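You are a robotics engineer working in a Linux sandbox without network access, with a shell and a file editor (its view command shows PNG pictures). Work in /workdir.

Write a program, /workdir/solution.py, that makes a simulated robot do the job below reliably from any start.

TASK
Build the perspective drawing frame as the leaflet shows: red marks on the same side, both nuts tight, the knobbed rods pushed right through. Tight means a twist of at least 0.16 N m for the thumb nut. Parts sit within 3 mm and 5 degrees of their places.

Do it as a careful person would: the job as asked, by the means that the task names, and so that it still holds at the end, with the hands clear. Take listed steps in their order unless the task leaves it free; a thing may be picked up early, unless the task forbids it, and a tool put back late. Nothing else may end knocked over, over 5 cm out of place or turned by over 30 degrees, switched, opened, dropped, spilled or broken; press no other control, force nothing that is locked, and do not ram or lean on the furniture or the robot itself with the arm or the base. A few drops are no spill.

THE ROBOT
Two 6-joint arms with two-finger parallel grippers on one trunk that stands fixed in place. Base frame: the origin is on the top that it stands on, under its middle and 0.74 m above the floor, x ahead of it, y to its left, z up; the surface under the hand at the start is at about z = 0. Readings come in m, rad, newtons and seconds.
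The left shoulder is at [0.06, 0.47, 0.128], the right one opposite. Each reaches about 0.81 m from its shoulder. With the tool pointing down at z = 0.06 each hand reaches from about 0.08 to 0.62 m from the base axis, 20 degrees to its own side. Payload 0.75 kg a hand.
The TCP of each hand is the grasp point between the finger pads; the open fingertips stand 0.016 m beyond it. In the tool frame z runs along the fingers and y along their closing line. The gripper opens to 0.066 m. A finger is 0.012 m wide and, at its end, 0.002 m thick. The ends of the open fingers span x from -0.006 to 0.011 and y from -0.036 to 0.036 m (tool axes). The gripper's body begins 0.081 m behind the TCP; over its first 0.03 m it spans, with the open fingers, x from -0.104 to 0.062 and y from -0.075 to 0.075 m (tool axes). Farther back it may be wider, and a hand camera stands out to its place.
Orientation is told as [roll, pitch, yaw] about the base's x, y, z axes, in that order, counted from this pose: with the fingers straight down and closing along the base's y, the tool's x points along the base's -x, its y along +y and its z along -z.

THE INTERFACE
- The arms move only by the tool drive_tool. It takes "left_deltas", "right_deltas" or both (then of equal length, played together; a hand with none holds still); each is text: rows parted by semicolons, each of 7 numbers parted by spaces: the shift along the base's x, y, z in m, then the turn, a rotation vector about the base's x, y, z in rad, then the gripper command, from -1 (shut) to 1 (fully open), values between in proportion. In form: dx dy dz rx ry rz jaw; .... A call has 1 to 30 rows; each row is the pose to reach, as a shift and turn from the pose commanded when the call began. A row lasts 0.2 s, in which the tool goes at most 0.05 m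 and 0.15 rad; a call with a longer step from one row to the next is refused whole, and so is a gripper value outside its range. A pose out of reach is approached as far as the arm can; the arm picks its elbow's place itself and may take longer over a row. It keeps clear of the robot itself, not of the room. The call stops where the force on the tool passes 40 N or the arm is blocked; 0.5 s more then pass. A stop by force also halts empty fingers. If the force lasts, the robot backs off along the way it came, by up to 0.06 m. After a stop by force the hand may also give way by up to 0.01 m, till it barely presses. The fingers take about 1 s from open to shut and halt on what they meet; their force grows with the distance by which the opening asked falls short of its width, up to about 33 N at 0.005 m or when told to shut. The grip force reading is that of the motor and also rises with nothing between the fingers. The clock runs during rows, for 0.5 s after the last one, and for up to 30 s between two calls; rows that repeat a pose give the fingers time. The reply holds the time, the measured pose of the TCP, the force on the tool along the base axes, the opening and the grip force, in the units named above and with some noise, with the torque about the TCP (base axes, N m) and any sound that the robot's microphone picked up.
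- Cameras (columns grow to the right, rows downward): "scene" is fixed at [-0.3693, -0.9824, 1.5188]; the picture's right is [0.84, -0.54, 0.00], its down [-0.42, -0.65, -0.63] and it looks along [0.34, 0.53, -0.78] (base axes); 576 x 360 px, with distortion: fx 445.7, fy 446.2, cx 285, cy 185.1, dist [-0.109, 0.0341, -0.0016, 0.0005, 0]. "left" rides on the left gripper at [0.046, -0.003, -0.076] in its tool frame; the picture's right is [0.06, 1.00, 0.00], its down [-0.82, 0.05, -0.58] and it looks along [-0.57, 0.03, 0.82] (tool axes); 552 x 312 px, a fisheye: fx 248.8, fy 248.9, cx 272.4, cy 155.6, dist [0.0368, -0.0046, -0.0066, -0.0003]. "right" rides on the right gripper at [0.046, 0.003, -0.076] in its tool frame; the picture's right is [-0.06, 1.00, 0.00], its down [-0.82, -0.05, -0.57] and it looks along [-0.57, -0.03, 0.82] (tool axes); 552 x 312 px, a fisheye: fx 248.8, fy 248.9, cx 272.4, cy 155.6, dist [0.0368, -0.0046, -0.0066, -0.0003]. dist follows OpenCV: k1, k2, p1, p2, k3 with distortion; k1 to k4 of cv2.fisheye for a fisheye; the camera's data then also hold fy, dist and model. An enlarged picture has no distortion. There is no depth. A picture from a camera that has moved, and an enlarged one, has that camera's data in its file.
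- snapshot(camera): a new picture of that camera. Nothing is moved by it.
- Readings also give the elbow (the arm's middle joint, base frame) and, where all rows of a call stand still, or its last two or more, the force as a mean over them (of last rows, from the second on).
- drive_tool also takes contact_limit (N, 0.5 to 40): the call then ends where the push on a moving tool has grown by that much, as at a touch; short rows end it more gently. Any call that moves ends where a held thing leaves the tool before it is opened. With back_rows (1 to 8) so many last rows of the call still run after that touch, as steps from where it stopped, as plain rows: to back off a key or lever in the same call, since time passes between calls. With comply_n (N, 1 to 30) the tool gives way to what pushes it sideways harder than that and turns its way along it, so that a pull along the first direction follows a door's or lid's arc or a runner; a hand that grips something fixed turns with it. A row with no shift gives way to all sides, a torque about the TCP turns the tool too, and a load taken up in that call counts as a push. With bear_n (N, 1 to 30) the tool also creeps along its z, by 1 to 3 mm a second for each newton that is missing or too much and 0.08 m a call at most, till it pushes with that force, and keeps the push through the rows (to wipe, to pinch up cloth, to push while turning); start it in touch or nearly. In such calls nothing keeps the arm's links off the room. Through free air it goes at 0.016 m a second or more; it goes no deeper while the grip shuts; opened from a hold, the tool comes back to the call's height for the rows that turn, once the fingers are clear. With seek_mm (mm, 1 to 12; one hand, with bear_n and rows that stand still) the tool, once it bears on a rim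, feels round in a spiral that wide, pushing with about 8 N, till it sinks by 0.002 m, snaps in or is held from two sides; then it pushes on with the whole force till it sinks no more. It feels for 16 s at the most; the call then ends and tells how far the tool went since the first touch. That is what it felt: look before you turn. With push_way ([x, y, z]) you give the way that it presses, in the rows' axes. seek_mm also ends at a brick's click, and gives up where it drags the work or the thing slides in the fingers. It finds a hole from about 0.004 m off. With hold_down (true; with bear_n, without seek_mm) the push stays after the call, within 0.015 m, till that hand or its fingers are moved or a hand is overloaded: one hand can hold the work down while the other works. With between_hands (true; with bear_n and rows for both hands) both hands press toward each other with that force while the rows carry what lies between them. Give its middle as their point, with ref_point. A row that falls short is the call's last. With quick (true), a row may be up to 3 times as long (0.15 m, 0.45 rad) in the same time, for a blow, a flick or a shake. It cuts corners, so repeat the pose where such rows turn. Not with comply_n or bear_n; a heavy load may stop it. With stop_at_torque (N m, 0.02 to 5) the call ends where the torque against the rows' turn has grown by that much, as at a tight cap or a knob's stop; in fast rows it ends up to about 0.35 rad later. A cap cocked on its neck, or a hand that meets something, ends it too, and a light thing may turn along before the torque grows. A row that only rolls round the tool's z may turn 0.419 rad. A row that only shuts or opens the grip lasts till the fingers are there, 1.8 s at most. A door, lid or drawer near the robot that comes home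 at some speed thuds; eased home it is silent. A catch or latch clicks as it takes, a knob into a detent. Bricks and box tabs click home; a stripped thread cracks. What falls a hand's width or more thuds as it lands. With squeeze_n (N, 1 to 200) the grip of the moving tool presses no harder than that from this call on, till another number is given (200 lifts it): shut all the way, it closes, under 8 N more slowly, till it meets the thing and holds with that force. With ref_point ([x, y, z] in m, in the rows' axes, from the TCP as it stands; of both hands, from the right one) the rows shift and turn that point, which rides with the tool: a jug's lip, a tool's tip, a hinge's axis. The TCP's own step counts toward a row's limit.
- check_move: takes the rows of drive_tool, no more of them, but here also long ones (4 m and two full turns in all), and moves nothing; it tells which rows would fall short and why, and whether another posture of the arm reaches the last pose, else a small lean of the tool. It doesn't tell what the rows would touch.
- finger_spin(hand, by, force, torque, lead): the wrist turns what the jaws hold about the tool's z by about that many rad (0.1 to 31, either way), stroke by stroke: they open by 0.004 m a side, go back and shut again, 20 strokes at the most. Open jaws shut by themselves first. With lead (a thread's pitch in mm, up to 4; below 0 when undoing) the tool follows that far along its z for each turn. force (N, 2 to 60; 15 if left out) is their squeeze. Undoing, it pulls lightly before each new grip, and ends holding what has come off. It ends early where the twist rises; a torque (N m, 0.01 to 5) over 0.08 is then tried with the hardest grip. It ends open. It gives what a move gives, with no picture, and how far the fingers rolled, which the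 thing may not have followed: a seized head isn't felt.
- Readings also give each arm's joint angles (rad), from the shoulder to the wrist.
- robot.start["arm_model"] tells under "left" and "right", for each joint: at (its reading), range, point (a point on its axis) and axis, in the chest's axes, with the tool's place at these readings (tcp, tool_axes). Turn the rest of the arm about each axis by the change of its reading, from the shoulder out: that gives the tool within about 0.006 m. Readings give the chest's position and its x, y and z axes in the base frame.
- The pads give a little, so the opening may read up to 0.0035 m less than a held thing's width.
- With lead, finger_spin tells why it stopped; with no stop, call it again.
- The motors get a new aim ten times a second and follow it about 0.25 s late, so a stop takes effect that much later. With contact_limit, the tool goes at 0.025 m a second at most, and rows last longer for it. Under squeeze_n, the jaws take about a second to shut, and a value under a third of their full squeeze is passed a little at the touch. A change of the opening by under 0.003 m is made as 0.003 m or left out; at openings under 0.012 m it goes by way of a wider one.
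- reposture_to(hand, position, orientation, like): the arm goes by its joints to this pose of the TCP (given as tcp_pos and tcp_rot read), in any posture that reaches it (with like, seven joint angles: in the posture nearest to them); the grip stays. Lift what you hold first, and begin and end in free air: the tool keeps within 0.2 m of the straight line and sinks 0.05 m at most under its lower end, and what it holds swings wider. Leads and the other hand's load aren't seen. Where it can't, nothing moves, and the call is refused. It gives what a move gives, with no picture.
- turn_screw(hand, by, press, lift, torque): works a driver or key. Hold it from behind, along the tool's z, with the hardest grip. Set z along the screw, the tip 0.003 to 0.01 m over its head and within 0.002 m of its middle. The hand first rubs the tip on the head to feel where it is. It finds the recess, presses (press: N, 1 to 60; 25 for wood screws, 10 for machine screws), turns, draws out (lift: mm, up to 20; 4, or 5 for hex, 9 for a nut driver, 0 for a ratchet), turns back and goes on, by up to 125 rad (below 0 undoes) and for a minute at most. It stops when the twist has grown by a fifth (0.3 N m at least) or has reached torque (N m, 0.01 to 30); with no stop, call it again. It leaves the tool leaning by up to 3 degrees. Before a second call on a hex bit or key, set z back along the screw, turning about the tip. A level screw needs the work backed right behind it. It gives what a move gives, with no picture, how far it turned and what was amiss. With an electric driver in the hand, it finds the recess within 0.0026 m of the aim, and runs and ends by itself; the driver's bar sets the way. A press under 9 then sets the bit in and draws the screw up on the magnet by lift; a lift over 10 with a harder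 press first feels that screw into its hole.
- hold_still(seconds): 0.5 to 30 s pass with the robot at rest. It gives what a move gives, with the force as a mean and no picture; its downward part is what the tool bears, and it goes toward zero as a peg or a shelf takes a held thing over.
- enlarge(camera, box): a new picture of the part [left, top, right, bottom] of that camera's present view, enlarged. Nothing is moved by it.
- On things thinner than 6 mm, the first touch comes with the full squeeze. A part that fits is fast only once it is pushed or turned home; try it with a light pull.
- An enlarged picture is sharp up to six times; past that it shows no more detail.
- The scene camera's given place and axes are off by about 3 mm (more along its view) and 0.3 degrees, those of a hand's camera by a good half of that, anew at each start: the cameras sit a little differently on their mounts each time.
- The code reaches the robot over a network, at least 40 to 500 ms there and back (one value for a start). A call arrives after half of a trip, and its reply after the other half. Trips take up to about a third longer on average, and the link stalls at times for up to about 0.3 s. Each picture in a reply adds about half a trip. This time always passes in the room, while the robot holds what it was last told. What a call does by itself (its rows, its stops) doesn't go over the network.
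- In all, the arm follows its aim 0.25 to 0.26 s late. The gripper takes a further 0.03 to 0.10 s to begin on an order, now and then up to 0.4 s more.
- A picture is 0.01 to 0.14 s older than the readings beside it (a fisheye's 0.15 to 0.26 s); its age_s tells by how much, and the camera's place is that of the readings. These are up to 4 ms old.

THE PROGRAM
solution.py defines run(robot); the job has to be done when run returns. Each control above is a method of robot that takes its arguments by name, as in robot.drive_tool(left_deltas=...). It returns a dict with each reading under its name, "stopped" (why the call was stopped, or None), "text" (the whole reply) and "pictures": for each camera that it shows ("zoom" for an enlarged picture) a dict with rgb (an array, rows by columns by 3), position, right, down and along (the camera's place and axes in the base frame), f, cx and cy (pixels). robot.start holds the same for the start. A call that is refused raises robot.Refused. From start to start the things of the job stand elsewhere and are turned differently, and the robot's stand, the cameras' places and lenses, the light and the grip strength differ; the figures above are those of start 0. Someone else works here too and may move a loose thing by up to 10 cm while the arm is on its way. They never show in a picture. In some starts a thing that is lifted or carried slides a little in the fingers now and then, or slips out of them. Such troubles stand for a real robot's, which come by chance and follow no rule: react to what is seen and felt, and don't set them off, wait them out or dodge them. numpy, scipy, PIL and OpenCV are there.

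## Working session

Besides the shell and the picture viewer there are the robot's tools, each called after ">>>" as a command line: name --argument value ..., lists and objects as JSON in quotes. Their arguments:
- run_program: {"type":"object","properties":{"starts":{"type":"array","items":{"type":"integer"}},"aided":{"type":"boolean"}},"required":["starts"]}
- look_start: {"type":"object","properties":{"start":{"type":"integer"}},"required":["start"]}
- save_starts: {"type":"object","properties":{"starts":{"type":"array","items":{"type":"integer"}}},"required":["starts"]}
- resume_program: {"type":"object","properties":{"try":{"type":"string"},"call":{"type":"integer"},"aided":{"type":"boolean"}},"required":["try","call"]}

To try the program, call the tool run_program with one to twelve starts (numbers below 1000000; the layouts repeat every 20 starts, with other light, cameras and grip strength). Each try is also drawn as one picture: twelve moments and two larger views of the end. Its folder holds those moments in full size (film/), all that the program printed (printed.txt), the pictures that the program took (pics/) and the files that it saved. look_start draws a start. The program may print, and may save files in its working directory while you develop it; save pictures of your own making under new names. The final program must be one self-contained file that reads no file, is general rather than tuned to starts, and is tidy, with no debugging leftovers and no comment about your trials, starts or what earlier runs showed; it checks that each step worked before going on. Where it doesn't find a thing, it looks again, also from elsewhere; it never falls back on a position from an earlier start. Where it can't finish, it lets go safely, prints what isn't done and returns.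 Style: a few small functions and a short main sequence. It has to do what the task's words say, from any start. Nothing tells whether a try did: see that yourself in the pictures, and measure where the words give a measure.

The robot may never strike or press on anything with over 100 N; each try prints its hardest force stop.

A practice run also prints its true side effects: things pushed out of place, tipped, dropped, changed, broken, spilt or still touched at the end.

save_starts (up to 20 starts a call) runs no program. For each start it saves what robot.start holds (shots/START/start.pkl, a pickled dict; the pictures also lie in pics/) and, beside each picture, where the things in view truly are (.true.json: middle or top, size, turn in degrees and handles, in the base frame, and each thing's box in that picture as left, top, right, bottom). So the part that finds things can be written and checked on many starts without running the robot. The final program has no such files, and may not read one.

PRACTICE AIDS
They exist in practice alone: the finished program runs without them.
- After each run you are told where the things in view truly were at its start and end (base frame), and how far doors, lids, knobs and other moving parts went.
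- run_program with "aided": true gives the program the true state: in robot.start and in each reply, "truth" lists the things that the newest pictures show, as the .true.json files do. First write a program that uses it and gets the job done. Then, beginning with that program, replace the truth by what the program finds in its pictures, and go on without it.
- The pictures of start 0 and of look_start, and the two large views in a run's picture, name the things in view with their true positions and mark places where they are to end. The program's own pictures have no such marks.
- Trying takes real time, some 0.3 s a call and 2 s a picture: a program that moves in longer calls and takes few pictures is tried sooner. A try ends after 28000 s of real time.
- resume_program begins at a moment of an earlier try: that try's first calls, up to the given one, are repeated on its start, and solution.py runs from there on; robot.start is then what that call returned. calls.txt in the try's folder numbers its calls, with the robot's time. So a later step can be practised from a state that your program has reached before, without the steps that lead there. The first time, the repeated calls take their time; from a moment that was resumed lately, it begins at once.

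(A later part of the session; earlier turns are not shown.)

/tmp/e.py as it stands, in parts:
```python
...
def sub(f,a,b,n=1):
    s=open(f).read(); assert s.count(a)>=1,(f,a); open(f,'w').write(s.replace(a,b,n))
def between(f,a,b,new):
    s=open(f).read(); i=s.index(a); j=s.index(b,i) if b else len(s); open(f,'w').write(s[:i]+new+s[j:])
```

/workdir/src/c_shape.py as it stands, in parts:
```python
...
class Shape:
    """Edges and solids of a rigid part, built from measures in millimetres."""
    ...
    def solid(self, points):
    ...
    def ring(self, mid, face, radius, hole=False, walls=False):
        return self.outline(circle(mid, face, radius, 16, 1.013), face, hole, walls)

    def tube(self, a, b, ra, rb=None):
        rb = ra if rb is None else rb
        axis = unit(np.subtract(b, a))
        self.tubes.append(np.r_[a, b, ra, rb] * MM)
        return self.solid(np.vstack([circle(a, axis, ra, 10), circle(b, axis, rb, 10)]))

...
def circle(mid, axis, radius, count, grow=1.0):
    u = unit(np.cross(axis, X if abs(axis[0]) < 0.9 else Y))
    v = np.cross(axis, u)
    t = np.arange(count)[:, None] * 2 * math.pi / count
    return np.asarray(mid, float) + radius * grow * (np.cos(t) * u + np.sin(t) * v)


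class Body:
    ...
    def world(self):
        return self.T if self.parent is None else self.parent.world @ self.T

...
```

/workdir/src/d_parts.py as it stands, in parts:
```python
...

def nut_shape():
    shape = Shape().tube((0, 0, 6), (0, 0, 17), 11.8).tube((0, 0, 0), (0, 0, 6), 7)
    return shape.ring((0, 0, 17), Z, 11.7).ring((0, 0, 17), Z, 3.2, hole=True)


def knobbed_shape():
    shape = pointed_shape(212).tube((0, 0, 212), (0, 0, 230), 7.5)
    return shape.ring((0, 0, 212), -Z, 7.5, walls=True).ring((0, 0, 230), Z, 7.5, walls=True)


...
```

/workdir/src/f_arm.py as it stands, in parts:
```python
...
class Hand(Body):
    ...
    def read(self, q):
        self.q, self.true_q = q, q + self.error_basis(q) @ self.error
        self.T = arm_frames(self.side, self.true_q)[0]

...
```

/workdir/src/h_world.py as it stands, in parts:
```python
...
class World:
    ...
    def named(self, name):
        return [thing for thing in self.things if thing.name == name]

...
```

```bash
cd /workdir; cat src/i_carry.py src/j_board.py src/m_main.py
```

```text
# ---------------------------------------------------------------- choosing how to carry a part

BACK, LIFT, HOVER = 0.055, 0.04, 0.03
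GAPE = 0.018
FINGERTIP = np.array([(-1.1, 0, 16.1), (8.9, 0, 16.1)]) * MM
Carry = collections.namedtuple("Carry", "cost arm hold goal")


def strain(side, T):
    """A cost for hand poses that grows as joints near their limits."""
    margin = leeway(joint_angles(side, T))
    return np.where(margin.min(-1) > 0.07, (np.maximum(1 - margin / 0.45, 0) ** 2).sum(-1), np.inf)


def station_poses(T, out):
    """Where the hand passes as it comes to grip at T, or lets go there, and as it carries the part along out."""
    drawn = [T + np.pad(out[..., None] * share, [(0, 0)] * (out.ndim - 1) + [(0, 1), (3, 0)]) for share in (0.5, 1)]
    return [T, T @ shift(-Z * BACK / 2), T @ shift(-Z * BACK)] + drawn


def open_hand(hold):
    return hand_shape(round(min(hold.width + GAPE, OPEN) / MM))


def station_cost(room, hold, T, out):
    """A cost that grows as the hand comes closer to things; endless where it would touch them."""
    least = ROOMY
    for P in station_poses(T, out):
        least = min(least, room.clearance(open_hand(hold), joint_angles(room.side, P)))
        if least < 0.002:
            return np.inf
    return 4 * max(1 - least / 0.012, 0) ** 2


def off_the_top(hold, part, T):
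    """The hold, raised where need be to keep the fingertips off the top on which the part rests."""
    floor = 0 if part.parent else apply(T, part.shape.skin)[:, 2].min()
    lack = floor + 0.0025 - apply(T @ hold.pose, FINGERTIP)[:, 2].min()
    return Hold(inv(T) @ shift(Z * lack) @ T @ hold.pose, hold.width, hold.cost + lack / 0.008) if 0 < lack < 0.009 else hold


def plan_carry(world, part, start, goals, depth=0, arms=None, ways=None, planned=()):
    """The best arm, hold and goal for taking the part from start (None: it is held) to one of the goal poses."""
    ways, goals = ways or part.kind.holds, np.array(goals)
    ways = ways if start is None else [off_the_top(hold, part, start) for hold in ways]
    grips, outs = np.array([hold.pose for hold in ways]), goals[:, :3, 2] * (depth + HOVER) if depth else np.tile(Z * LIFT, (len(goals), 1))
    best = Carry(np.inf, None, None, None)
    for arm in arms or world.arms:
        room = Room(arm.side, [*world.obstacles(part), *planned])
        costs = np.array([hold.cost for hold in ways]) + sum(strain(arm.side, P) for P in station_poses(goals[:, None] @ grips, outs[:, None])) / 2
        if start is not None:
            costs = costs + sum(strain(arm.side, P) for P in station_poses(start @ grips, Z * LIFT)) / 3

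        @functools.cache
        def taking(k):
            fits = part.shape.apart(open_hand(ways[k]), ways[k].pose, ROOMY) > 0.003
            return 0 if start is None else station_cost(room, ways[k], start @ grips[k], Z * LIFT) if fits else np.inf

        for g, k in zip(*np.unravel_index(np.argsort(costs, None), costs.shape)):
            if costs[g, k] >= best.cost - 0.1:
                break
            if costs[g, k] + taking(k) < best.cost:
                cost = costs[g, k] + taking(k) + station_cost(room, ways[k], goals[g] @ grips[k], outs[g])
                best = Carry(cost, arm, ways[k], g) if cost < best.cost else best
    return best


def free_spots(world, part, near, keep_off=()):
    """Poses, nearest first, at which the part can be put down as it rests now: on the table or the board's slab."""
    board = world.named("board")[0]
    others = merged([world.trunk, *keep_off] + [t for t in world.things if part not in t.chain() and t is not board])
    rest = max(part.kind.rests, key=lambda rest: rest[2, :3] @ part.world[2, :3])
    rest = shift(-apply(rest, part.shape.skin.mean(0)) * (1, 1, 0)) @ rest
    grid = np.mgrid[0.07:0.5:0.02, -0.5:0.5:0.025].reshape(2, -1).T
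    for x, y in sorted(grid, key=lambda p: norm(p - near[:2])):
        spots = []
        for yaw in np.arange(0, 2 * math.pi, math.pi / 4)[:1 if part.name == "nut" else 8]:
            T = flat(x, y, yaw) @ rest
            skin = apply(inv(board.world) @ T, part.shape.skin) / MM
            on_slab = (np.abs(skin[:, :2] - (0, -30)) < (112, 62)).all() and np.linalg.norm(skin[:, :2] - (0, -75), axis=1).min() > 12
            T = shift(Z * 25 * MM * on_slab) @ T
            if others.apart(part.shape, T, 0.03) >= 0.03 and (on_slab or board.shape.apart(part.shape, inv(board.world) @ T, 0.03) >= 0.03):
                spots.append(T)
        if spots:
            yield spots


def plan_relay(world, part, goals, depth, ways):
    """A spot from which the part can be taken on to its goal, and how to carry it there."""
    best, found = (np.inf, None, None), 0
    for spots in itertools.islice(free_spots(world, part, np.array([0.2, 0.0])), 60):
        for spot in spots:
            onward = plan_carry(world, part, spot, goals, depth, ways=ways)
            if onward.cost < best[0]:
                twins = [spot @ twin for twin in part.kind.twins if (spot @ twin)[2, 2] * spot[2, 2] > 0.9] or [spot]
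                there = plan_carry(world, part, part.world, twins)
                found += there.cost < np.inf
                if there.cost + onward.cost < best[0]:
                    best = (there.cost + onward.cost, there, twins)
        if found >= 6:
            break
    return best


# ---------------------------------------------------------------- pulling the board within reach

WORK_POSE, WORK_LEEWAY = np.array([0.22, 0.025, -90 * DEG]), np.array([0.025, 0.035, 13 * DEG])
SILL_GRIPS = [(at(x * s, 70, z) @ turn(Z * math.pi * (s > 0)) @ turn(-Y * tilt * DEG) @ pose(DOWN), extra)
              for s in (-1, 1) for x, z, tilt, extra in ((102, 44, 0, 0), (111, 43, 30, 0.3))]
BOARD_FRICTION, FRICTION_RADIUS, STROKE_STEP, SILL_HOVER = 13.0, 0.125, 0.012, 0.07
FRAME = Shape().block((-110, 50, 37), (110, 86, 190))
Stroke = collections.namedtuple("Stroke", "side grip heading track")
MAP_CELL, MAP_CORNER = 0.003, np.array([-0.3, -0.75])


def slide(states, grip, heading):
    """Where the board (x, y, yaw) goes when it is pulled one step at this grip, at this heading in its own axes."""
    rate = (grip[0, 3] * np.sin(heading) - grip[1, 3] * np.cos(heading)) / FRICTION_RADIUS ** 2
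    way = states[..., 2] + heading + rate * STROKE_STEP / 2
    return states + STROKE_STEP * np.stack([np.cos(way), np.sin(way), rate + 0 * way], -1)


def distance_map(bodies, above):
    """Distances on the table to the parts of the bodies that stand higher than above."""
    free = np.ones((500, 400), np.uint8)
    for corners in merged(bodies).corners:
        if corners[:, 2].max() > above:
            cv2.fillConvexPoly(free, cv2.convexHull(np.round((corners[:, :2] - MAP_CORNER) / MAP_CELL).astype(np.int32)), 0)
    return cv2.distanceTransform(free, cv2.DIST_L2, 5) * MAP_CELL


def placed(states, points):
    c, s = np.cos(states[..., 2:]), np.sin(states[..., 2:])
    return states[..., :1] + c * points[:, 0] - s * points[:, 1], states[..., 1:2] + s * points[:, 0] + c * points[:, 1]


def map_clearance(distances, states, lo, hi):
    """How far a rectangle that rides with the board is from things."""
    corners = np.array([lo, (hi[0], lo[1]), hi, (lo[0], hi[1])])
    x, y = placed(states, np.vstack([np.linspace(a, b, 12, endpoint=False) for a, b in zip(corners, np.roll(corners, 1, 0))]))
    return distances[np.clip((y - MAP_CORNER[1]) / MAP_CELL, 0, 499).astype(int), np.clip((x - MAP_CORNER[0]) / MAP_CELL, 0, 399).astype(int)].min(-1)


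def misfit(states, stock):
    """A cost for working with the board here: off the work pose, or with the frame close to parts still to be fetched."""
    off = states - WORK_POSE
    off[..., 2] = wrap(off[..., 2])
    x, y = placed(states, np.array([(-0.091, 0.065)]))
    near = np.hypot(x - stock[:, 0], y - stock[:, 1]).min(-1)
    return ((off / WORK_LEEWAY) ** 2).sum(-1) + (np.maximum(0.115 - near, 0) / 0.012) ** 2


def board_poses(states):
    T = np.zeros((*states.shape[:-1], 4, 4)) + np.eye(4)
    T[..., 0, 0] = T[..., 1, 1] = np.cos(states[..., 2])
    T[..., 1, 0], T[..., 0, 1], T[..., :2, 3] = np.sin(states[..., 2]), -np.sin(states[..., 2]), states[..., :2]
    return T


def strokes_from(states, low, tall, room, stock):
    """Every stroke that starts at one of the states and hits nothing: (misfit at its end, index of the state, stroke)."""
    headings, found = np.arange(16) * math.pi / 8, []
    for grip, extra in SILL_GRIPS:
        track = np.array(list(itertools.accumulate(range(10), lambda now, _: slide(now, grip, headings), initial=np.repeat(states[:, None], 16, 1))))
        body = apply(grip, np.vstack(hand_shape(66).corners[:3]))[:, :2]
        free = (map_clearance(low, track, (-0.12, -0.1), (0.12, 0.1)) >= room) & (map_clearance(tall, track, body.min(0), body.max(0)) > 0.008)
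        for side in SIDE:
            q = joint_angles(side, board_poses(track) @ grip)
            good = np.logical_and.accumulate(free & within_limits(q, 0.15) & (np.abs(q - q[0]).max(-1) < 2))
            good &= within_limits(joint_angles(side, shift(Z * SILL_HOVER) @ board_poses(track) @ grip), 0.1)
            good &= good[0] & (np.arange(len(track)) > 1)[:, None, None]
            found += [(value + extra, b, Stroke(side, grip, headings[h], track[:n + 1, b, h]))
                      for value, (n, b, h) in zip(misfit(track[good], stock), np.argwhere(good))]
    return found


def plan_strokes(board, bodies):
    """The cost and the strokes of a good way to pull the board to the work pose, past the bodies."""
    low, tall = distance_map(bodies, 0), distance_map(bodies, 0.1)
    stock = np.array([body.world[:3, 3] for body in bodies if body.parent])
    first = np.array([*board.T[:2, 3], yaw_of(board.T)])
    room = min(0.016, map_clearance(low, first, (-0.12, -0.1), (0.12, 0.1)))
    best, beam, met = (misfit(first, stock) - 0.5, []), {0: (first, [])}, set()
    for count in range(1, 20):
        if best[0] < 0.5 * count or not beam:
            break
        before, beam = list(beam.values()), {}
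        for value, b, stroke in sorted(strokes_from(np.array([state for state, _ in before]), low, tall, room, stock), key=lambda f: f[0]):
            cell = tuple(np.round(stroke.track[-1] / (0.012, 0.012, 0.08)))
            if cell not in met and len(beam) < 250:
                met.add(cell)
                beam[cell] = (stroke.track[-1], before[b][1] + [stroke])
                best = min(best, (value + 0.5 * count, beam[cell][1]), key=lambda plan: plan[0])
    return best


def pull(world, board, stroke):
    """Grip the sill and make one stroke."""
    arm = world.arms[list(SIDE).index(stroke.side)]
    world.park(world.other(arm))
    arm.jaw = OPEN
    world.travel(arm, shift(Z * SILL_HOVER) @ board.T @ stroke.grip)
    world.confirm(arm, board, (board.T @ stroke.grip)[:3, 3], 0.6)
    arm.settle(shift(Z * 0.025) @ board.T @ stroke.grip, Z * 0.01)
    world.confirm(arm, board, (board.T @ stroke.grip)[:3, 3], 0.6)
    arm.thrust(shift(Z * 0.02) @ board.T @ stroke.grip, Z * 0.01, board.T @ stroke.grip, 0.006)
    if arm.hand.T[2, 3] < stroke.grip[2, 3] + 0.005:
        arm.grip(0)
        grip, state, joints, pushes = inv(board.T) @ arm.hand.T, np.array([*board.T[:2, 3], yaw_of(board.T)]), [], []
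        for _ in stroke.track[1:]:
            state = slide(state, grip, stroke.heading)
            joints += [arm.joints_for(flat(*state) @ grip)] * 2
            pushes += [np.r_[rot(Z * (state[2] + stroke.heading)) @ X * BOARD_FRICTION + 3 * Z, 0, 0, 0]] * 2
        arm.follow(joints, pushes)
        arm.relax()
        board.T = flat(*(arm.hand.T @ inv(grip))[:2, 3], yaw_of(arm.hand.T @ inv(grip)))
        world.belief.loosen(board, ON_TOP)
        arm.grip(OPEN)
    arm.glide(shift(Z * SILL_HOVER) @ arm.hand.T, 0.015)
    world.confirm(arm, board, board.T[:3, 3], 0.8)


def bring_board(world):
    """Pull the board to where both hands reach all of it, and set aside small parts that are in the way."""
    board = world.named("board")[0]
    loose = [thing for thing in world.things if thing.kind.holds and thing.parent is None]
    for _ in range(30):
        cost, strokes = plan_strokes(board, world.obstacles(board))
        if cost > 3:
            easy, free_strokes = plan_strokes(board, [body for body in world.obstacles(board) if body not in loose])
            swept = [Body("board", board.shape, flat(*state)) for stroke in free_strokes for state in stroke.track[::-2][::-1]]
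            if easy < cost - 3 and any(set_aside(world, part, swept + [Body("frame", FRAME, parent=swept[-1])]) for part in loose):
                continue
        if not strokes:
            break
        pull(world, board, strokes[0])
    for part in loose:
        set_aside(world, part, [Body("frame", FRAME, parent=board)])


def run(robot):
    world = World(robot)
    try:
        world.find_all()
        bring_board(world)
        build(world)
    except Trouble as trouble:
        print("Not done:", trouble)
```

```bash
cd /workdir; cat src/k_build.py
```

```text
# ---------------------------------------------------------------- handling the parts

Seat = collections.namedtuple("Seat", "parent pose mouths stride")
IN_HAND = spread((1.5, 0.5, 1.5), (1, 2.5, 1))
SEATED = {"upright": spread((0.4, 0.4, 0.2), (0.4, 0.4, 1.5)), "rod": spread(0.3, (2.5, 2.5, 0)), "nut": spread((0.3, 0.3, 3), (0.5, 0.5, 0)),
          "knobbed rod": spread((0.3, 0.3, 2), (0.2, 0.2, 0))}
PECKS = np.array([(0, 0)] * 3 + sorted(itertools.product((0, -1, 1), repeat=2), key=norm)[1:] + [(-2, 0), (2, 0), (0, -2), (0, 2)])


def fetch(world, part, carry):
    """Grip the part."""
    arm, hold = carry.arm, carry.hold
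    world.park(world.other(arm))
    arm.jaw = min(hold.width + GAPE, OPEN)
    world.travel(arm, part.world @ hold.pose @ shift(-Z * BACK))
    world.confirm(arm, part, (part.world @ hold.pose)[:3, 3], 0.55)
    back = -(part.world @ hold.pose)[:3, 2] * 0.01
    arm.settle(shift(back * 3.5) @ part.world @ hold.pose, back)
    world.confirm(arm, part, (part.world @ hold.pose)[:3, 3], 0.35)
    arm.go(arm.run_up(shift(back * 3) @ part.world @ hold.pose, back) + arm.line(shift(back * 3) @ part.world @ hold.pose, part.world @ hold.pose, 0.006))
    off = gap(np.eye(4), inv(arm.hand.T) @ part.world @ hold.pose)
    arm.grip(0)
    if not max(hold.width - 0.005, 0.0008) < arm.opening < hold.width + 0.003:
        arm.grip(hold.width + GAPE)
        arm.glide(arm.hand.T @ shift(-Z * BACK))
        raise Trouble(f"the fingers missed the {part.name}")
    part.T, part.parent, arm.held = twist(off * (1, 0, 1, 0, 1, 0)) @ inv(hold.pose), arm.hand, part
    world.belief.reset(part, in_axes(part.T, IN_HAND))


def pick_up(world, part, carry):
    fetch(world, part, carry)
    carry.arm.glide(shift(Z * LIFT) @ carry.arm.hand.T)


def let_go(world, arm, parent, T, doubt):
    """Open the fingers on a part that now stands at T on the parent, and draw the hand back."""
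    part = arm.held
    arm.relax()
    arm.grip(arm.opening + GAPE)
    part.T, part.parent, arm.held = T, parent, None
    world.belief.reset(part, doubt)
    arm.glide(arm.hand.T @ shift(-Z * BACK))


def put_down(world, arm, goal):
    """Stand the held part on a flat top."""
    part = arm.held
    world.travel(arm, shift(Z * LIFT) @ goal @ inv(part.T))
    world.look(arm, goal[:3, 3], 0.6, [part] + world.named("board"))
    end = goal @ inv(part.T)
    arm.settle(shift(Z * 0.008) @ end, Z * 0.01)
    arm.glide(shift(-Z * 0.001) @ end, 0.003, push=np.r_[-2 * Z, 0, 0, 0])
    spot = shift((part.world[:3, 3] - goal[:3, 3]) * (1, 1, 0)) @ goal
    let_go(world, arm, None, spot, in_axes(pose(spot[:3, :3]), spread((2, 2, 0), (0, 0, 2))))


def carry_to(world, part, carry, goals):
    """Take the part to one of the goal poses on a flat top."""
    pick_up(world, part, carry)
    put_down(world, carry.arm, goals[carry.goal])


def set_aside(world, part, planned):
    """Move a loose part to where planned bodies neither touch it nor wall it in; tells whether it was moved."""
    def safe(T):
        return merged(planned).apart(part.shape, T, 0.02) > 0.016 and plan_carry(world, part, T, [T], planned=planned).cost < 5

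    if safe(part.world):
        return False
    for spots in itertools.islice(free_spots(world, part, part.middle, planned), 80):
        spots = [spot @ twin for spot in spots if safe(spot) for twin in part.kind.twins[:1 if spot[2, 2] < 0.9 else None]]
        carry = spots and plan_carry(world, part, part.world, spots)
        if carry and carry.cost < 6:
            carry_to(world, part, carry, spots)
            return True
    return False


class Fitting:
    """A held part on its way into its seat, along its own z."""

    def __init__(self, world, arm, seat, twin):
        self.world, self.arm, self.part, self.seat, self.twin = world, arm, arm.held, seat, twin
        self.tip = Z * self.part.shape.skin[:, 2].min()

    @property
    def goal(self):
        return self.seat.parent.world @ self.seat.pose @ self.twin

    @property
    def axis(self):
        return self.goal[:3, 2]

    @property
    def off(self):
        """Where the part's tip is, from where it is to end."""
        return apply(inv(self.goal) @ self.part.world, self.tip) - self.tip

    def hand_at(self, short, aside=(0, 0)):
        return self.goal @ shift((*aside, short)) @ inv(self.part.T)

    def push(self, force):
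        return np.r_[-force * self.axis, 0, 0, 0]

    def look(self, half_angle, loose):
        """Correct the poses of the part and its seat; tells whether both were seen."""
        eye, grip, mouth = self.arm.camera.world[:3, 3], self.arm.hand.T[:3, 3], apply(self.goal, self.tip + Z * self.seat.mouths[0])
        view = self.arm.picture(eye + unit(mouth - eye) + unit(grip - eye) * (half_angle > 0.4), half_angle)
        marks = self.seat.parent.chain()[::-1] + [thing for thing in self.world.named("upright") if thing.built]
        found = [self.world.fit(view, mark).share >= 0.6 for mark in dict.fromkeys(marks)]
        if "rod" in self.part.name and self.off[2] > self.seat.mouths[0]:
            self.world.belief.loosen(self.part, in_axes(self.part.T, IN_HAND) * loose)
            self.world.fit(view, self.part)
            swing_to_tip(view, self.part, grip)
        self.world.belief.loosen(self.part, in_axes(self.part.T, IN_HAND) * loose)
        return self.world.fit(view, self.part).share >= 0.6 and any(found)

    def line_up(self, mouth):
        """Bring the part just before a mouth of its seat."""
        self.arm.settle(self.hand_at(mouth + 0.004), self.axis * 0.009, apply(self.part.T, self.tip * (mouth == self.seat.mouths[0])))

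    def enter(self, mouth):
        """Peck at a mouth and round it, till the part goes in."""
        for count, aside in enumerate(PECKS * self.seat.stride):
            for half_angle, loose in ((0.6, 0.3), (0.3, 0.05)) if count % 4 == 0 else ((0.35, 0.5),):
                self.line_up(mouth)
                self.look(half_angle, loose)
            self.arm.thrust(self.hand_at(mouth + 0.003, aside), self.axis * 0.009, self.hand_at(mouth - 0.005, aside), 0.002)
            if self.off[2] < mouth - 0.002:
                return True
        return False

    def wiggle(self, force, radius):
        """Circle under a push, so that the part frees itself where it has caught."""
        short, turns = self.off[2], np.linspace(0, 1, 24)
        ring = radius * np.minimum(4 * turns, 1)[:, None] * np.column_stack([np.cos(4.5 * math.pi * turns), np.sin(4.5 * math.pi * turns)])
        self.arm.go([self.arm.joints_for(self.hand_at(short, aside)) for aside in [*ring, ring[-1] / 2, (0, 0)]], self.push(force))

    def press_home(self):
        for force, radius in ((3, 0), (6, 0.003), (6, 0.006), (9, 0.006), (9, 0.003), (12, 0)):
            self.arm.glide(self.hand_at(0), 0.005, push=self.push(force))
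            if self.off[2] < 0.0015:
                break
            if radius:
                self.wiggle(force - 1, radius)
        self.arm.relax()
        self.look(0.6, 1.0)
        return abs(self.off[2]) < 0.0025

    def finish(self):
        """Slide the part the rest of the way and let go; tells whether it got home."""
        if not (all(self.enter(mouth) for mouth in self.seat.mouths if mouth < self.off[2]) and self.press_home()):
            return False
        let_go(self.world, self.arm, self.seat.parent, self.seat.pose, SEATED.get(self.part.name, spread(0.4, 1)))
        return True


def seat_poses(part, seat):
    return [seat.parent.world @ seat.pose @ twin for twin in part.kind.twins]


def fit_in(world, arm, seat):
    """Put the held part into its seat."""
    part = arm.held
    held = Hold(inv(part.T), arm.opening + 0.002, 0)
    carry = plan_carry(world, part, None, seat_poses(part, seat), seat.mouths[0], [arm], [held])
    if carry.arm is None:
        raise Trouble(f"the {part.name} cannot be brought to its seat as it is held")
    fitting = Fitting(world, arm, seat, part.kind.twins[carry.goal])
    if part.name == "nut":
        fitting.twin = turn(Z * (SIDE[arm.side] * arm.joints_for(fitting.hand_at(0))[5] + WRIST_ROLL)) @ fitting.twin
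    world.travel(arm, fitting.hand_at(seat.mouths[0] + HOVER))
    if not fitting.look(0.6, 1.0):
        raise Trouble(f"the {part.name} or its seat cannot be seen")
    if not (screw_on(fitting) if part.name == "nut" else fitting.finish()):
        arm.glide(fitting.hand_at(seat.mouths[0] + HOVER))
        raise Trouble(f"the {part.name} does not go into its seat")


def push_home(world, part, seat):
    """Take a new grip on a part that is on its way into its seat, and finish."""
    carry = plan_carry(world, part, part.world, seat_poses(part, seat)[:1], norm(part.T[:3, 3] - seat.pose[:3, 3]))
    if carry.arm is None:
        raise Trouble(f"the {part.name} cannot be gripped to push it home")
    fetch(world, part, carry)
    if not Fitting(world, carry.arm, seat, np.eye(4)).finish():
        raise Trouble(f"the {part.name} does not go home")


WRIST_ROLL = 2.8


def twist_felt(arm):
    return float(np.array(arm.reply[arm.side + "_torque"]) @ arm.hand.T[:3, 2])


def screw_on(fitting):
    arm, nut, seat, world = fitting.arm, fitting.part, fitting.seat, fitting.world
    mouth = seat.mouths[0]
    for half_angle in (0.6, 0.3):
        fitting.line_up(mouth)
        fitting.look(half_angle, 0.1)
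    arm.thrust(fitting.hand_at(mouth + 0.003), fitting.axis * 0.009, fitting.hand_at(mouth - 0.005), 0.002)
    squeeze = 10
    arm.grip(0, squeeze_n=squeeze)
    for stroke in range(12):
        note('stroke', stroke, f1(fitting.off), 'op', arm.opening, arm.reply[arm.side + '_grasp_force'], 'tw', twist_felt(arm))
        arm.roll(WRIST_ROLL - SIDE[arm.side] * arm.hand.q[5])
        felt = twist_felt(arm)
        lag = SIDE[arm.side] * (joint_angles(arm.side, arm.aim) - arm.hand.q)[5]
        note('   after', f1(fitting.off), 'op', arm.opening, 'tw', felt, 'lag', lag, arm.reply['stopped'], arm.reply.get('sound'), f1(arm.force, 1))
        if arm.reply['stopped']:
            break
        hold, height = inv(nut.T), fitting.off[2]
        arm.relax()
        arm.grip(0.024 + GAPE)
        nut.T, nut.parent, arm.held = seat.pose @ shift(Z * height), seat.parent, None
        world.belief.reset(nut, spread((0.3, 0.3, 1), (0.5, 0.5, 0)))
        if stroke == 11 or squeeze > 25:
            break
        if felt > 0.17:
            squeeze += 6
        arm.roll(-2 * WRIST_ROLL)
        world.look(arm, nut.middle, 0.4, nut.chain()[::-1])
        note('   nut at', f1(nut.T[:3, 3] - seat.pose[:3, 3]))
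        hold = Hold(turn(Z * (yaw_of(inv(nut.world) @ arm.hand.T) - math.pi)) @ nut.kind.holds[0].pose, 0, 0)
        arm.settle(nut.world @ hold.pose, fitting.axis * 0.009)
        arm.grip(0, squeeze_n=squeeze)
        nut.attach(arm.hand)
        arm.held = nut
        arm.glide(shift(-Z * 0.0012) @ arm.hand.T, push=fitting.push(1))
    arm.grip(0.024 + GAPE, squeeze_n=200)
    arm.glide(arm.hand.T @ shift(-Z * BACK))
    world.look(arm, nut.middle, 0.3, nut.chain()[::-1])
    return True


def best_carry(world, parts, seat, ways):
    plans = [(plan_carry(world, part, part.world, seat_poses(part, seat), seat.mouths[0], ways=ways), part) for part in parts]
    return min(plans, key=lambda plan: plan[0].cost)


def install(world, name, seat, halfway=None):
    """Build in one part of this name: in one go, with a new grip halfway in, or by way of a spot on the table."""
    parts = [part for part in world.named(name) if not part.built]
    ways = [hold for hold in KINDS[name].holds if name != "nut" or hold.pose[2, 2] < -0.999]
    for _ in range(3):
        for target in [seat, halfway][:1 + bool(halfway)]:
            carry, part = best_carry(world, parts, target, ways)
            if carry.arm:
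                pick_up(world, part, carry)
                fit_in(world, carry.arm, target)
                if target is halfway:
                    push_home(world, part, seat)
                part.built = True
                return part
        (_, carry, spots), part = min(((plan_relay(world, part, seat_poses(part, seat), seat.mouths[0], ways), part) for part in parts), key=lambda c: c[0][0])
        if not carry:
            break
        carry_to(world, part, carry, spots)
    raise Trouble(f"no way is found to bring a {name} to its seat")


def steps(world):
    """The leaflet's steps: the name of a part, its seat, and a seat halfway in for a part that may need a new grip there."""
    board, post = world.named("board")[0], world.named("post")[0]
    for x in (91, -91):
        yield "upright", Seat(board, at(x, 65, 37), [24 * MM], 0.6 * MM)
    for x in (40, 0, -40):
        yield "rod", Seat(board, at(x, 75, 13), [24 * MM], 1.5 * MM)
    yield "rail", Seat(board, at(0, 69, 157), [24 * MM], 1.5 * MM)
    for upright in sorted(world.named("upright"), key=lambda upright: -upright.T[0, 3]):
        yield "nut", Seat(upright, at(0, 0, 136), [8.5 * MM], 0.8 * MM)
    for z in (77, 117):
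        yield ("knobbed rod", Seat(board, at(-110, 65, 0) @ lying(z), [212 * MM, 30 * MM], 1.6 * MM),
               Seat(board, at(-8, 65, 0) @ lying(z), [110 * MM], 1.6 * MM))
    yield "post", Seat(board, at(0, -75, 25), [14 * MM], 0.6 * MM)
    yield "peep sight", Seat(post, at(0, 0, 31), [16 * MM], 0.6 * MM)


def build(world):
    for step in itertools.islice(steps(world), sum(thing.built for thing in world.things), None):
        install(world, *step)
```

```bash
cd /workdir; cat dev/trace.py dev/log.py dev/rs.py dev/v1.py dev/v2.py dev/mk.sh dev/n1.py dev/e.py dev/tr.sh dev/ov.sh dev/tru.py; ls runs | tail -30
```

```text
# ---- development tracing
import traceback, os
TR=open('trace.txt','w'); ST=dict(n=0,L=None,view=None,drawn=[],t0=time.process_time())
def note(*a):
    print(f"[{len(ST['L'].log)-1} {ST['L'].last['time']:.0f}s]",*a,file=TR,flush=True)
def f1(v,k=1e3): return '('+' '.join(f'{x*k:.1f}' for x in v)+')'
def d6(d): return f1(d[:3])+f1(d[3:],1/DEG)
def overlay():
    v=ST['view']
    if v is None: return
    im=np.ascontiguousarray((255*(v.rgb[...,::-1]/255)**0.75).astype(np.uint8))
    for px,good in ST['drawn']:
        for p,g in zip(px,good): cv2.circle(im,(int(round(p[0])),int(round(p[1]))),0 if g else 1,(0,255,0) if g else (0,0,255),-1)
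    cv2.putText(im,str(v.call),(4,18),0,0.6,(0,255,255),2); cv2.imwrite(f'o{v.call:04d}.jpg',im,[1,88]); ST['view']=None; ST['drawn']=[]
_pic=Arm.picture
def pic_(self,point,half):
    overlay(); v=_pic(self,point,half); v.call=len(ST['L'].log)-1; ST['view']=v; return v
Arm.picture=pic_
_bfit=Belief.fit
def bfit_(self,view,body,others,least):
    before=inv(view.camera.world)@body.world; f=_bfit(self,view,body,others,least)
    c=body.shape.skin.mean(0); d=np.r_[view.camera.world[:3,:3]@(apply(f.result,c)-apply(before,c)),view.camera.world[:3,:3]@gap(before,f.result)[3:]]
    if f.seen>0 or view is ST['view']: note(f'   fit@{view.call} {body.name} {f.share:.2f}x{f.seen:.0f} moved {d6(d)}','' if f.share>=least else 'REJECTED')
    if view is ST['view']:
        b=Body('b',body.shape,view.camera.world@f.result); t=edge_points(view,b,[o for o in others if o is not body])
        if len(t):
            _,px,n,dk=image_edges(view,b,t); off,w=nearest_edges(edge_strength(view,px,n,dk,2),1.2); ST['drawn'].append((px,(w>0)&(np.abs(off)<1.5)))
    return f
Belief.fit=bfit_
_follow=Arm.follow
def follow_(self,joints,push=None,**o):
    r=_follow(self,joints,push,**o); T=arm_frames(self.side,joints[-1])[0]
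    note(f'   {self.side[0]} n{len(joints)} to {f1(T[:3,3])} miss {d6(gap(T,self.hand.T))} F{f1(self.force,1)} op {self.opening*1e3:.1f}','' if push is None else 'push',r or ''); return r
Arm.follow=follow_
def traced(owner,name,show=lambda *a,**k:'',after=lambda r,*a,**k:None):
    f=getattr(owner,name) if owner else globals()[name]
    def g(*a,**k):
        s=show(*a,**k)
        if s is not None: note(name,s)
        try: r=f(*a,**k)
        except Trouble as e: note('TROUBLE in',name,e); raise
        s=after(r,*a,**k)
        if s is not None: note(name,'->',s)
        return r
    setattr(owner,name,g) if owner else globals().__setitem__(name,g)
def where(t): return f'{t.name} {f1(t.middle)} yaw {yaw_of(t.world)/DEG:.1f} z {f1(t.world[:3,2],1)}'
def tilt_(h): return round(math.copysign(angle(h.pose[:3,2],-Z),-h.pose[2,0])/DEG)
traced(None,'fetch',lambda w,p,c:f'{where(p)} by {c.arm.side} tilt {tilt_(c.hold)} w {c.hold.width*1e3:.0f} cost {c.cost:.1f} cpu {time.process_time()-ST["t0"]:.0f}',lambda r,w,p,c:f'opening {c.arm.opening*1e3:.1f}')
traced(None,'put_down',lambda w,a,g:f1(g[:3,3]))
traced(None,'pull',lambda w,b,s:f'{s.side} {f1(s.track[0][:2])} {s.track[0][2]/DEG:.0f} to {f1(s.track[-1][:2])} {s.track[-1][2]/DEG:.0f} tilt {angle(s.grip[:3,2],-Z)/DEG:.0f}',lambda r,w,b,s:where(b))
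traced(None,'install',lambda w,n,*a,**k:dump(w) or '===== '+n,lambda r,*a,**k:'done')
traced(World,'search',lambda *a,**k:None,lambda r,w,t,*a,**k:where(t) if r else f'{t.name} NOT FOUND')
traced(Fitting,'line_up',lambda f,*a:None,lambda r,f,*a:f1(f.off))
traced(Fitting,'enter',lambda f,*a:None,lambda r,f,m:f'{m*1e3:.0f} {r} {f1(f.off)}')
traced(Fitting,'wiggle',lambda f,*a:f'{a} at {f1(f.off)}')
traced(Fitting,'press_home',lambda f,*a:None,lambda r,f:f'{r} {f1(f.off)}')
_stt=swing_to_tip
def swing_to_tip(view,rod,pivot):
    a=rod.world; _stt(view,rod,pivot); note('   tip swung',f1(rod.world[:3,3]-a[:3,3]))
_thrust=Arm.thrust
def thrust_(self,T,back,end,*a):
    _thrust(self,T,back,end,*a)
    if self.held:
        p=self.held; tip=Z*p.shape.skin[:,2].min(); note('peck',p.name,f1(apply(inv(end@p.T)@p.world,tip)-tip))
Arm.thrust=thrust_
traced(Fitting,'look',lambda *a:None,lambda r,f,*a:f'{r} off {f1(f.off)}{f1(gap(np.eye(4),inv(f.goal)@f.part.world)[3:],1/DEG)}')
import io, base64, zlib, sys
class _P(pickle.Pickler):
    def persistent_id(s,o):
        if o is ST['L']: return ('robot',)
        if isinstance(o,type) and o.__name__ in globals() and globals()[o.__name__] is o: return ('class',o.__name__)
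        if isinstance(o,Kind): return ('kind',next(n for n,k in KINDS.items() if k is o))
        if isinstance(o,Shape): return ('shape',next((n for n,k in KINDS.items() if k.shape is o),None))
        if isinstance(o,dict) and 'pictures' in o: return ('reply',)
class _U(pickle.Unpickler):
    def persistent_load(s,p):
        return {'robot':lambda:ST['L'],'class':lambda:globals()[p[1]],'kind':lambda:KINDS[p[1]],'shape':lambda:KINDS[p[1]].shape if p[1] else robot_shape(),'reply':lambda:ST['L'].start}[p[0]]()
def dump(w):
    if ST['L'].log[-1][0]!='drive_tool': w.arms[0].grip(w.arms[0].jaw)
    b=io.BytesIO(); _P(b).dump((w,LENS_DATA,ST['L'].base+len(ST['L'].log)-1)); open(f"state{ST['L'].base+len(ST['L'].log)-1:04d}.b64",'wb').write(base64.b64encode(zlib.compress(b.getvalue())))
STATE=None
def main(L): _run(L)
def resumed(w): build(w)
_run=run
def run(robot):
    global LENS_DATA
    L=ST['L']=Log(robot); L.base=0
    try:
        if STATE:
            w,LENS_DATA,L.base=_U(io.BytesIO(zlib.decompress(base64.b64decode(STATE[min(STATE,key=lambda t:abs(t-robot.start['time']))])))).load()
            L.start={**robot.start,'pictures':{k:{**v,'rgb':np.zeros((312,552,3))} for k,v in LENS_DATA.items()}}; [setattr(a,'sag_doubt',getattr(a,'sag_doubt',1.0)) for a in w.arms]; w.now()
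            try: resumed(w)
            except Trouble as t: print('Not done:',t)
        else:
            LENS_DATA={s:{k:v for k,v in robot.start['pictures'][s].items() if k!='rgb'} for s in SIDE}; main(L)
    except Exception: traceback.print_exc(); traceback.print_exc(file=TR)
    finally: overlay(); L.save(); note('cpu',time.process_time()-ST['t0']); TR.close()

import pickle, time
class Log:
    def __init__(s,robot):
        s.robot=robot; s.log=[]; s.start=s.last=robot.start; s.Refused=robot.Refused; s.add('start',{},robot.start)
    def add(s,name,kw,r):
        d={k:v for k,v in r.items() if k!='pictures'}
        d['pictures']={c:{k:v for k,v in p.items() if k!='rgb'} for c,p in r.get('pictures',{}).items()}
        s.log.append((name,kw,d))
        if 'left_tcp_pos' in r: s.last=r
    def __getattr__(s,name):
        f=getattr(s.robot,name)
        def g(**kw):
            r=f(**kw); s.add(name,kw,r); return r
        return g
    def save(s): pickle.dump(s.log,open('log.pkl','wb'))
def text(rows): return "; ".join(" ".join(f"{v:.5f}" for v in r) for r in rows)
def tool(p,yaw=0,tilt=0): return pose(rot(Z*yaw)@rot(-Y*tilt)@DOWN,p)
np.set_printoptions(precision=1,suppress=True,linewidth=200)
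BOARDS=[[0.271, -0.028], [0.309, 0.025], [0.334, -0.016], [0.384, 0.043], [0.226, 0.078], [0.342, 0.003], [0.361, -0.023], [0.247, 0.069], [0.371, -0.044], [0.308, 0.022], [0.252, 0.072], [0.238, 0.032], [0.331, -0.044], [0.27, 0.011], [0.189, 0.087], [0.205, 0.03], [0.171, 0.011], [0.357, -0.127], [0.287, 0.029], [0.384, -0.003]]
def layout(robot):
    b=[t['centre'][:2] for t in robot.start['truth'] if 'board' in t['name']][0]
    return int(np.argmin(np.linalg.norm(np.array(BOARDS)-b,axis=1)))
"""rs.py run:state ... [scripts]: build a solution that resumes at those states"""
import sys,glob,subprocess,os
os.chdir('/workdir'); S={}
for a in sys.argv[1:]:
    if ':' in a:
        run,n=a.split(':'); d=glob.glob(f'runs/{run}*')[0]
        t=[float(l.split()[1]) for l in open(d+'/calls.txt') if l.split()[0]==n][0]; S[t]=open(f'{d}/state{int(n):04d}.b64').read(); print(os.path.basename(d),n,t)
open('/tmp/state.py','w').write(f'STATE={S!r}\n')
subprocess.run(['dev/mk.sh','dev/trace.py','/tmp/state.py']+[a for a in sys.argv[1:] if ':' not in a])
def main(L):
    k=layout(L); w=World(L)
    try:
        w.find_all(); bring_board(w)
        if k in (1,2):
            for step in list(steps(w))[-2:]: install(w,*step)
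        else: build(w)
    except Trouble as t: print('Not done:',t)
def resumed(w):
    k=sum(t.built for t in w.things); stop=5 if k<5 else 99
    for step in itertools.islice(steps(w),k,stop): install(w,*step)
#!/bin/bash
cd /workdir; cat src/[a-y]_*.py dev/log.py "$@" > solution.py; python3 -m py_compile solution.py
from rec import *
def views(run,calls):
    R=Replay(run); out=[]
    for k in calls:
        n,kw,d=R.log[k]; p=R.get(k)['pictures']['zoom']; h=Hand(kw['camera']); h.shape=None; h.T=camera_pose(p); cam=Body('c',T=np.eye(4),parent=h); v=View(p,cam); v.truth=d['truth']; out.append(v)
    return out
if __name__=='__main__':
    def mk(D):
        s=Shape().tube((0,0,D['z0']),(0,0,16.5),D['rk']).tube((0,0,0),(0,0,6),7); s.solid(circle((0,0,17),Z,11,12).tolist()+[[0,0,10]])
        return s.ring((0,0,17),Z,D['r']).ring((0,0,17),Z,D['h'],hole=True).ring((0,0,D['z0']),-Z,D['rk'],walls=True)
    D=dict(z0=8,rk=11.7,r=11.15,h=3.27); items=[]; free={}
    for v in views('020',[4,7])+views('017_start11',[189,191])+views('014_start10',[k for k in range(293,303) if Replay('014_start10').log[k][0]=='enlarge'][:2]):
        c=min((np.array(t['centre']) for t in v.truth if 'nut' in t['name']),key=lambda c:norm(v.project(c)-v.size/2))
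        b=Body('n',mk(D),shift(c*(1,1,0))); f=Fit(v,b,[b],spread((12,12,6),(2,2,0)),[]).search(); print(f.share,b.T[:3,3]*1e3,(v.eye-b.T[:3,3])*1e3)
        items.append((v,b,mk,[],None)); free[b]=spread((5,5,1),(1,1,0))
    dims(D,['z0','r','h'],items,free,prior=0.01)
import re
def sub(f,a,b,n=1):
    s=open(f).read(); assert s.count(a)>=1,(f,a); open(f,'w').write(s.replace(a,b,n))
def between(f,a,b,new):
    s=open(f).read(); i=s.index(a); j=s.index(b,i) if b else len(s); open(f,'w').write(s[:i]+new+s[j:])
#!/bin/bash
# tr.sh run from to [nofit]
awk -v a=$2 -v b=$3 '{n=substr($1,2)+0; if(n>=a&&n<=b)print}' /workdir/runs/$1*/trace.txt | cut -c1-${W:-190}
#!/bin/bash
# ov.sh run cols scale calls...  (nearest overlay at or after each call)
d=$(ls -d /workdir/runs/$1* | head -1); c=$2; s=$3; shift 3; F=()
for n in "$@"; do f=$(ls $d/o*.jpg | awk -F/ -v n=$n '{k=substr($NF,2,4)+0; if(k>=n){print; exit}}'); [ -n "$f" ] && F+=($f); done
python3 /workdir/dev/mont.py /workdir/v/a.png $c $s "${F[@]}"
"""tru.py run name calls...: truth in the board's frame"""
import sys,pickle,glob,numpy as np
L=pickle.load(open(glob.glob(f'/workdir/runs/{sys.argv[1]}*')[0]+'/log.pkl','rb')); B=None; last={}
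lo,hi=(int(sys.argv[3]),int(sys.argv[4])) if len(sys.argv)>3 else (0,1e9)
for k,(n,kw,d) in enumerate(L):
    tr=d.get('truth') or []
    for t in tr:
        if 'board' in t['name']: B=t
    if lo<=k<=hi and n=='enlarge':
        c,s=np.cos(np.radians(B['yaw'])),np.sin(np.radians(B['yaw'])); out=[]
        for t in tr:
            if any(w in t['name'] for w in sys.argv[2].split(',')):
                p=(np.array(t['centre'])-[*B['centre'][:2],0])*1e3; q=(c*p[0]+s*p[1],-s*p[0]+c*p[1],p[2])
                if abs(q[0])<250 and abs(q[1])<150: out.append(f"{t['name'].split()[0][:3]}({q[0]:.1f} {q[1]:.1f} {q[2]:.0f} t{t['tilt']} y{t['yaw']-B['yaw']:.0f})")
        if out: print(k,B['centre'][:2],B['yaw'],' '.join(out))
009_start1
010_start0
011_start100
011_start101
011_start102
011_start103
011_start104
011_start105
011_start106
011_start107
011_start108
011_start109
012_start5
013_start10
013_start11
013_start5
014_start10
014_start11
014_start5
015_start5
016_start5
017_start1
017_start10
017_start11
017_start2
017_start5
018_start11
018_start5
019_start5
020_start11
```

```bash
cd /workdir; python3 - <<'E'
exec(open('/workdir/dev/e.py').read())
between('src/d_parts.py','def nut_shape','def knobbed_shape','''def nut_shape():
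    shape = Shape().tube((0, 0, 8.5), (0, 0, 16.5), 11.7).tube((0, 0, 0), (0, 0, 8.5), 7)
    shape.solid(np.vstack([circle((0, 0, 17), Z, 11, 12), [(0, 0, 10)]]))
    return shape.ring((0, 0, 17), Z, 11.25).ring((0, 0, 17), Z, 3.12, hole=True).ring((0, 0, 8.5), -Z, 11.7, walls=True)


''')
sub('src/k_build.py','''[thing for thing in self.world.named("upright") if thing.built]''','''[t for t in self.world.things if t.built and t.name in ("upright", "rail")]''')
E
python3 dev/rs.py 017_start11:186 dev/v2.py; cat runs/020_start11/printed.txt | tail -20; tail -30 runs/020_start11/trace.txt | cut -c1-200
```

```text
017_start11 186 418.6
Not done: the nut is not where it was
[1 419s] install ===== nut
[1 419s] fetch nut (466.2 -167.4 8.5) yaw 36.5 z (0.0 0.0 1.0) by right tilt 0 w 24 cost 2.1 cpu 2
[3 429s]    r n33 to (466.5 -167.3 77.0) miss (1.8 -0.8 0.9)(-0.1 0.6 -0.2) F(6.1 4.9 -0.1) op 41.7  
[4 429s]    fit@4 nut 0.61x65 moved (3.1 1.8 0.7)(0.2 -0.2 0.3) 
[5 432s]    r n9 to (468.1 -166.3 57.0) miss (-0.9 2.3 -1.2)(-0.1 -0.2 0.3) F(0.4 0.6 0.2) op 41.7  
[6 435s]    r n9 to (468.1 -166.3 57.0) miss (-0.5 0.2 1.5)(-0.2 -0.1 0.1) F(-0.4 1.4 2.3) op 41.7  
[7 435s]    fit@7 nut 0.59x118 moved (0.1 0.5 -1.9)(-0.1 0.1 -0.2) REJECTED
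[7 435s] TROUBLE in fetch the nut is not where it was
[7 435s] TROUBLE in install the nut is not where it was
[7 435s] cpu 2.634288455
```

>>> resume_program --try "017_start11" --call 186 --aided true

```text
start 11: the program ran to its end; ended at 809 s after 186 calls; force stops 0; side effects: none; picture: runs/021_start11/film.png
truly, at the start (base frame, m): weighted base board middle [0.238, 0.032, 0.019], turned -104.0 degrees; drilled upright middle [0.316, 0.365, 0.09], turned -89.0 degrees; drilled upright middle [0.318, 0.3, 0.09], turned -89.0 degrees; plain grid rod middle [0.244, 0.366, 0.085], turned -89.0 degrees; plain grid rod middle [0.245, 0.321, 0.085], turned -89.0 degrees; plain grid rod middle [0.246, 0.276, 0.085], turned -89.0 degrees; sight post middle [0.245, 0.43, 0.031], turned 161.0 degrees; peep sight middle [0.249, 0.228, 0.043], turned -89.0 degrees; knobbed grid rod middle [0.339, -0.29, 0.02], turned -179.0 degrees; knobbed grid rod middle [0.389, -0.289, 0.02], turned -179.0 degrees; head rail middle [0.189, -0.325, 0.008], turned 104.0 degrees; thumb nut middle [0.418, -0.053, 0.009], turned 118.0 degrees; thumb nut middle [0.469, -0.167, 0.009], turned -167.0 degrees; drilled stand middle [0.283, 0.294, 0.015], turned -89.0 degrees; leaflet middle [0.56, 0.119, 0.133], turned -91.0 degrees; notched rest middle [0.364, -0.286, 0.012], turned -88.0 degrees
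truly, at the end (base frame, m): weighted base board middle [0.219, 0.037, 0.019], turned -96.0 degrees; drilled upright middle [0.275, -0.061, 0.098], turned -98.0 degrees; drilled upright middle [0.294, 0.12, 0.098], turned -98.0 degrees; plain grid rod middle [0.291, -0.011, 0.092], turned 148.0 degrees; plain grid rod middle [0.295, 0.029, 0.092], turned 17.0 degrees; plain grid rod middle [0.299, 0.068, 0.092], turned -97.0 degrees; sight post middle [0.245, 0.43, 0.031], turned 161.0 degrees; peep sight middle [0.249, 0.228, 0.043], turned -88.0 degrees; knobbed grid rod middle [0.339, -0.29, 0.02], turned -179.0 degrees; knobbed grid rod middle [0.389, -0.289, 0.02], turned -179.0 degrees; head rail middle [0.29, 0.029, 0.166], turned -96.0 degrees; thumb nut middle [0.296, 0.119, 0.182], turned 101.0 degrees; thumb nut middle [0.277, -0.061, 0.182], turned -37.0 degrees; drilled stand middle [0.282, 0.294, 0.015], turned -88.0 degrees; leaflet middle [0.56, 0.119, 0.133], turned -91.0 degrees; notched rest middle [0.364, -0.286, 0.012], turned -88.0 degrees
Not done: no way is found to bring a knobbed rod to its seat
```

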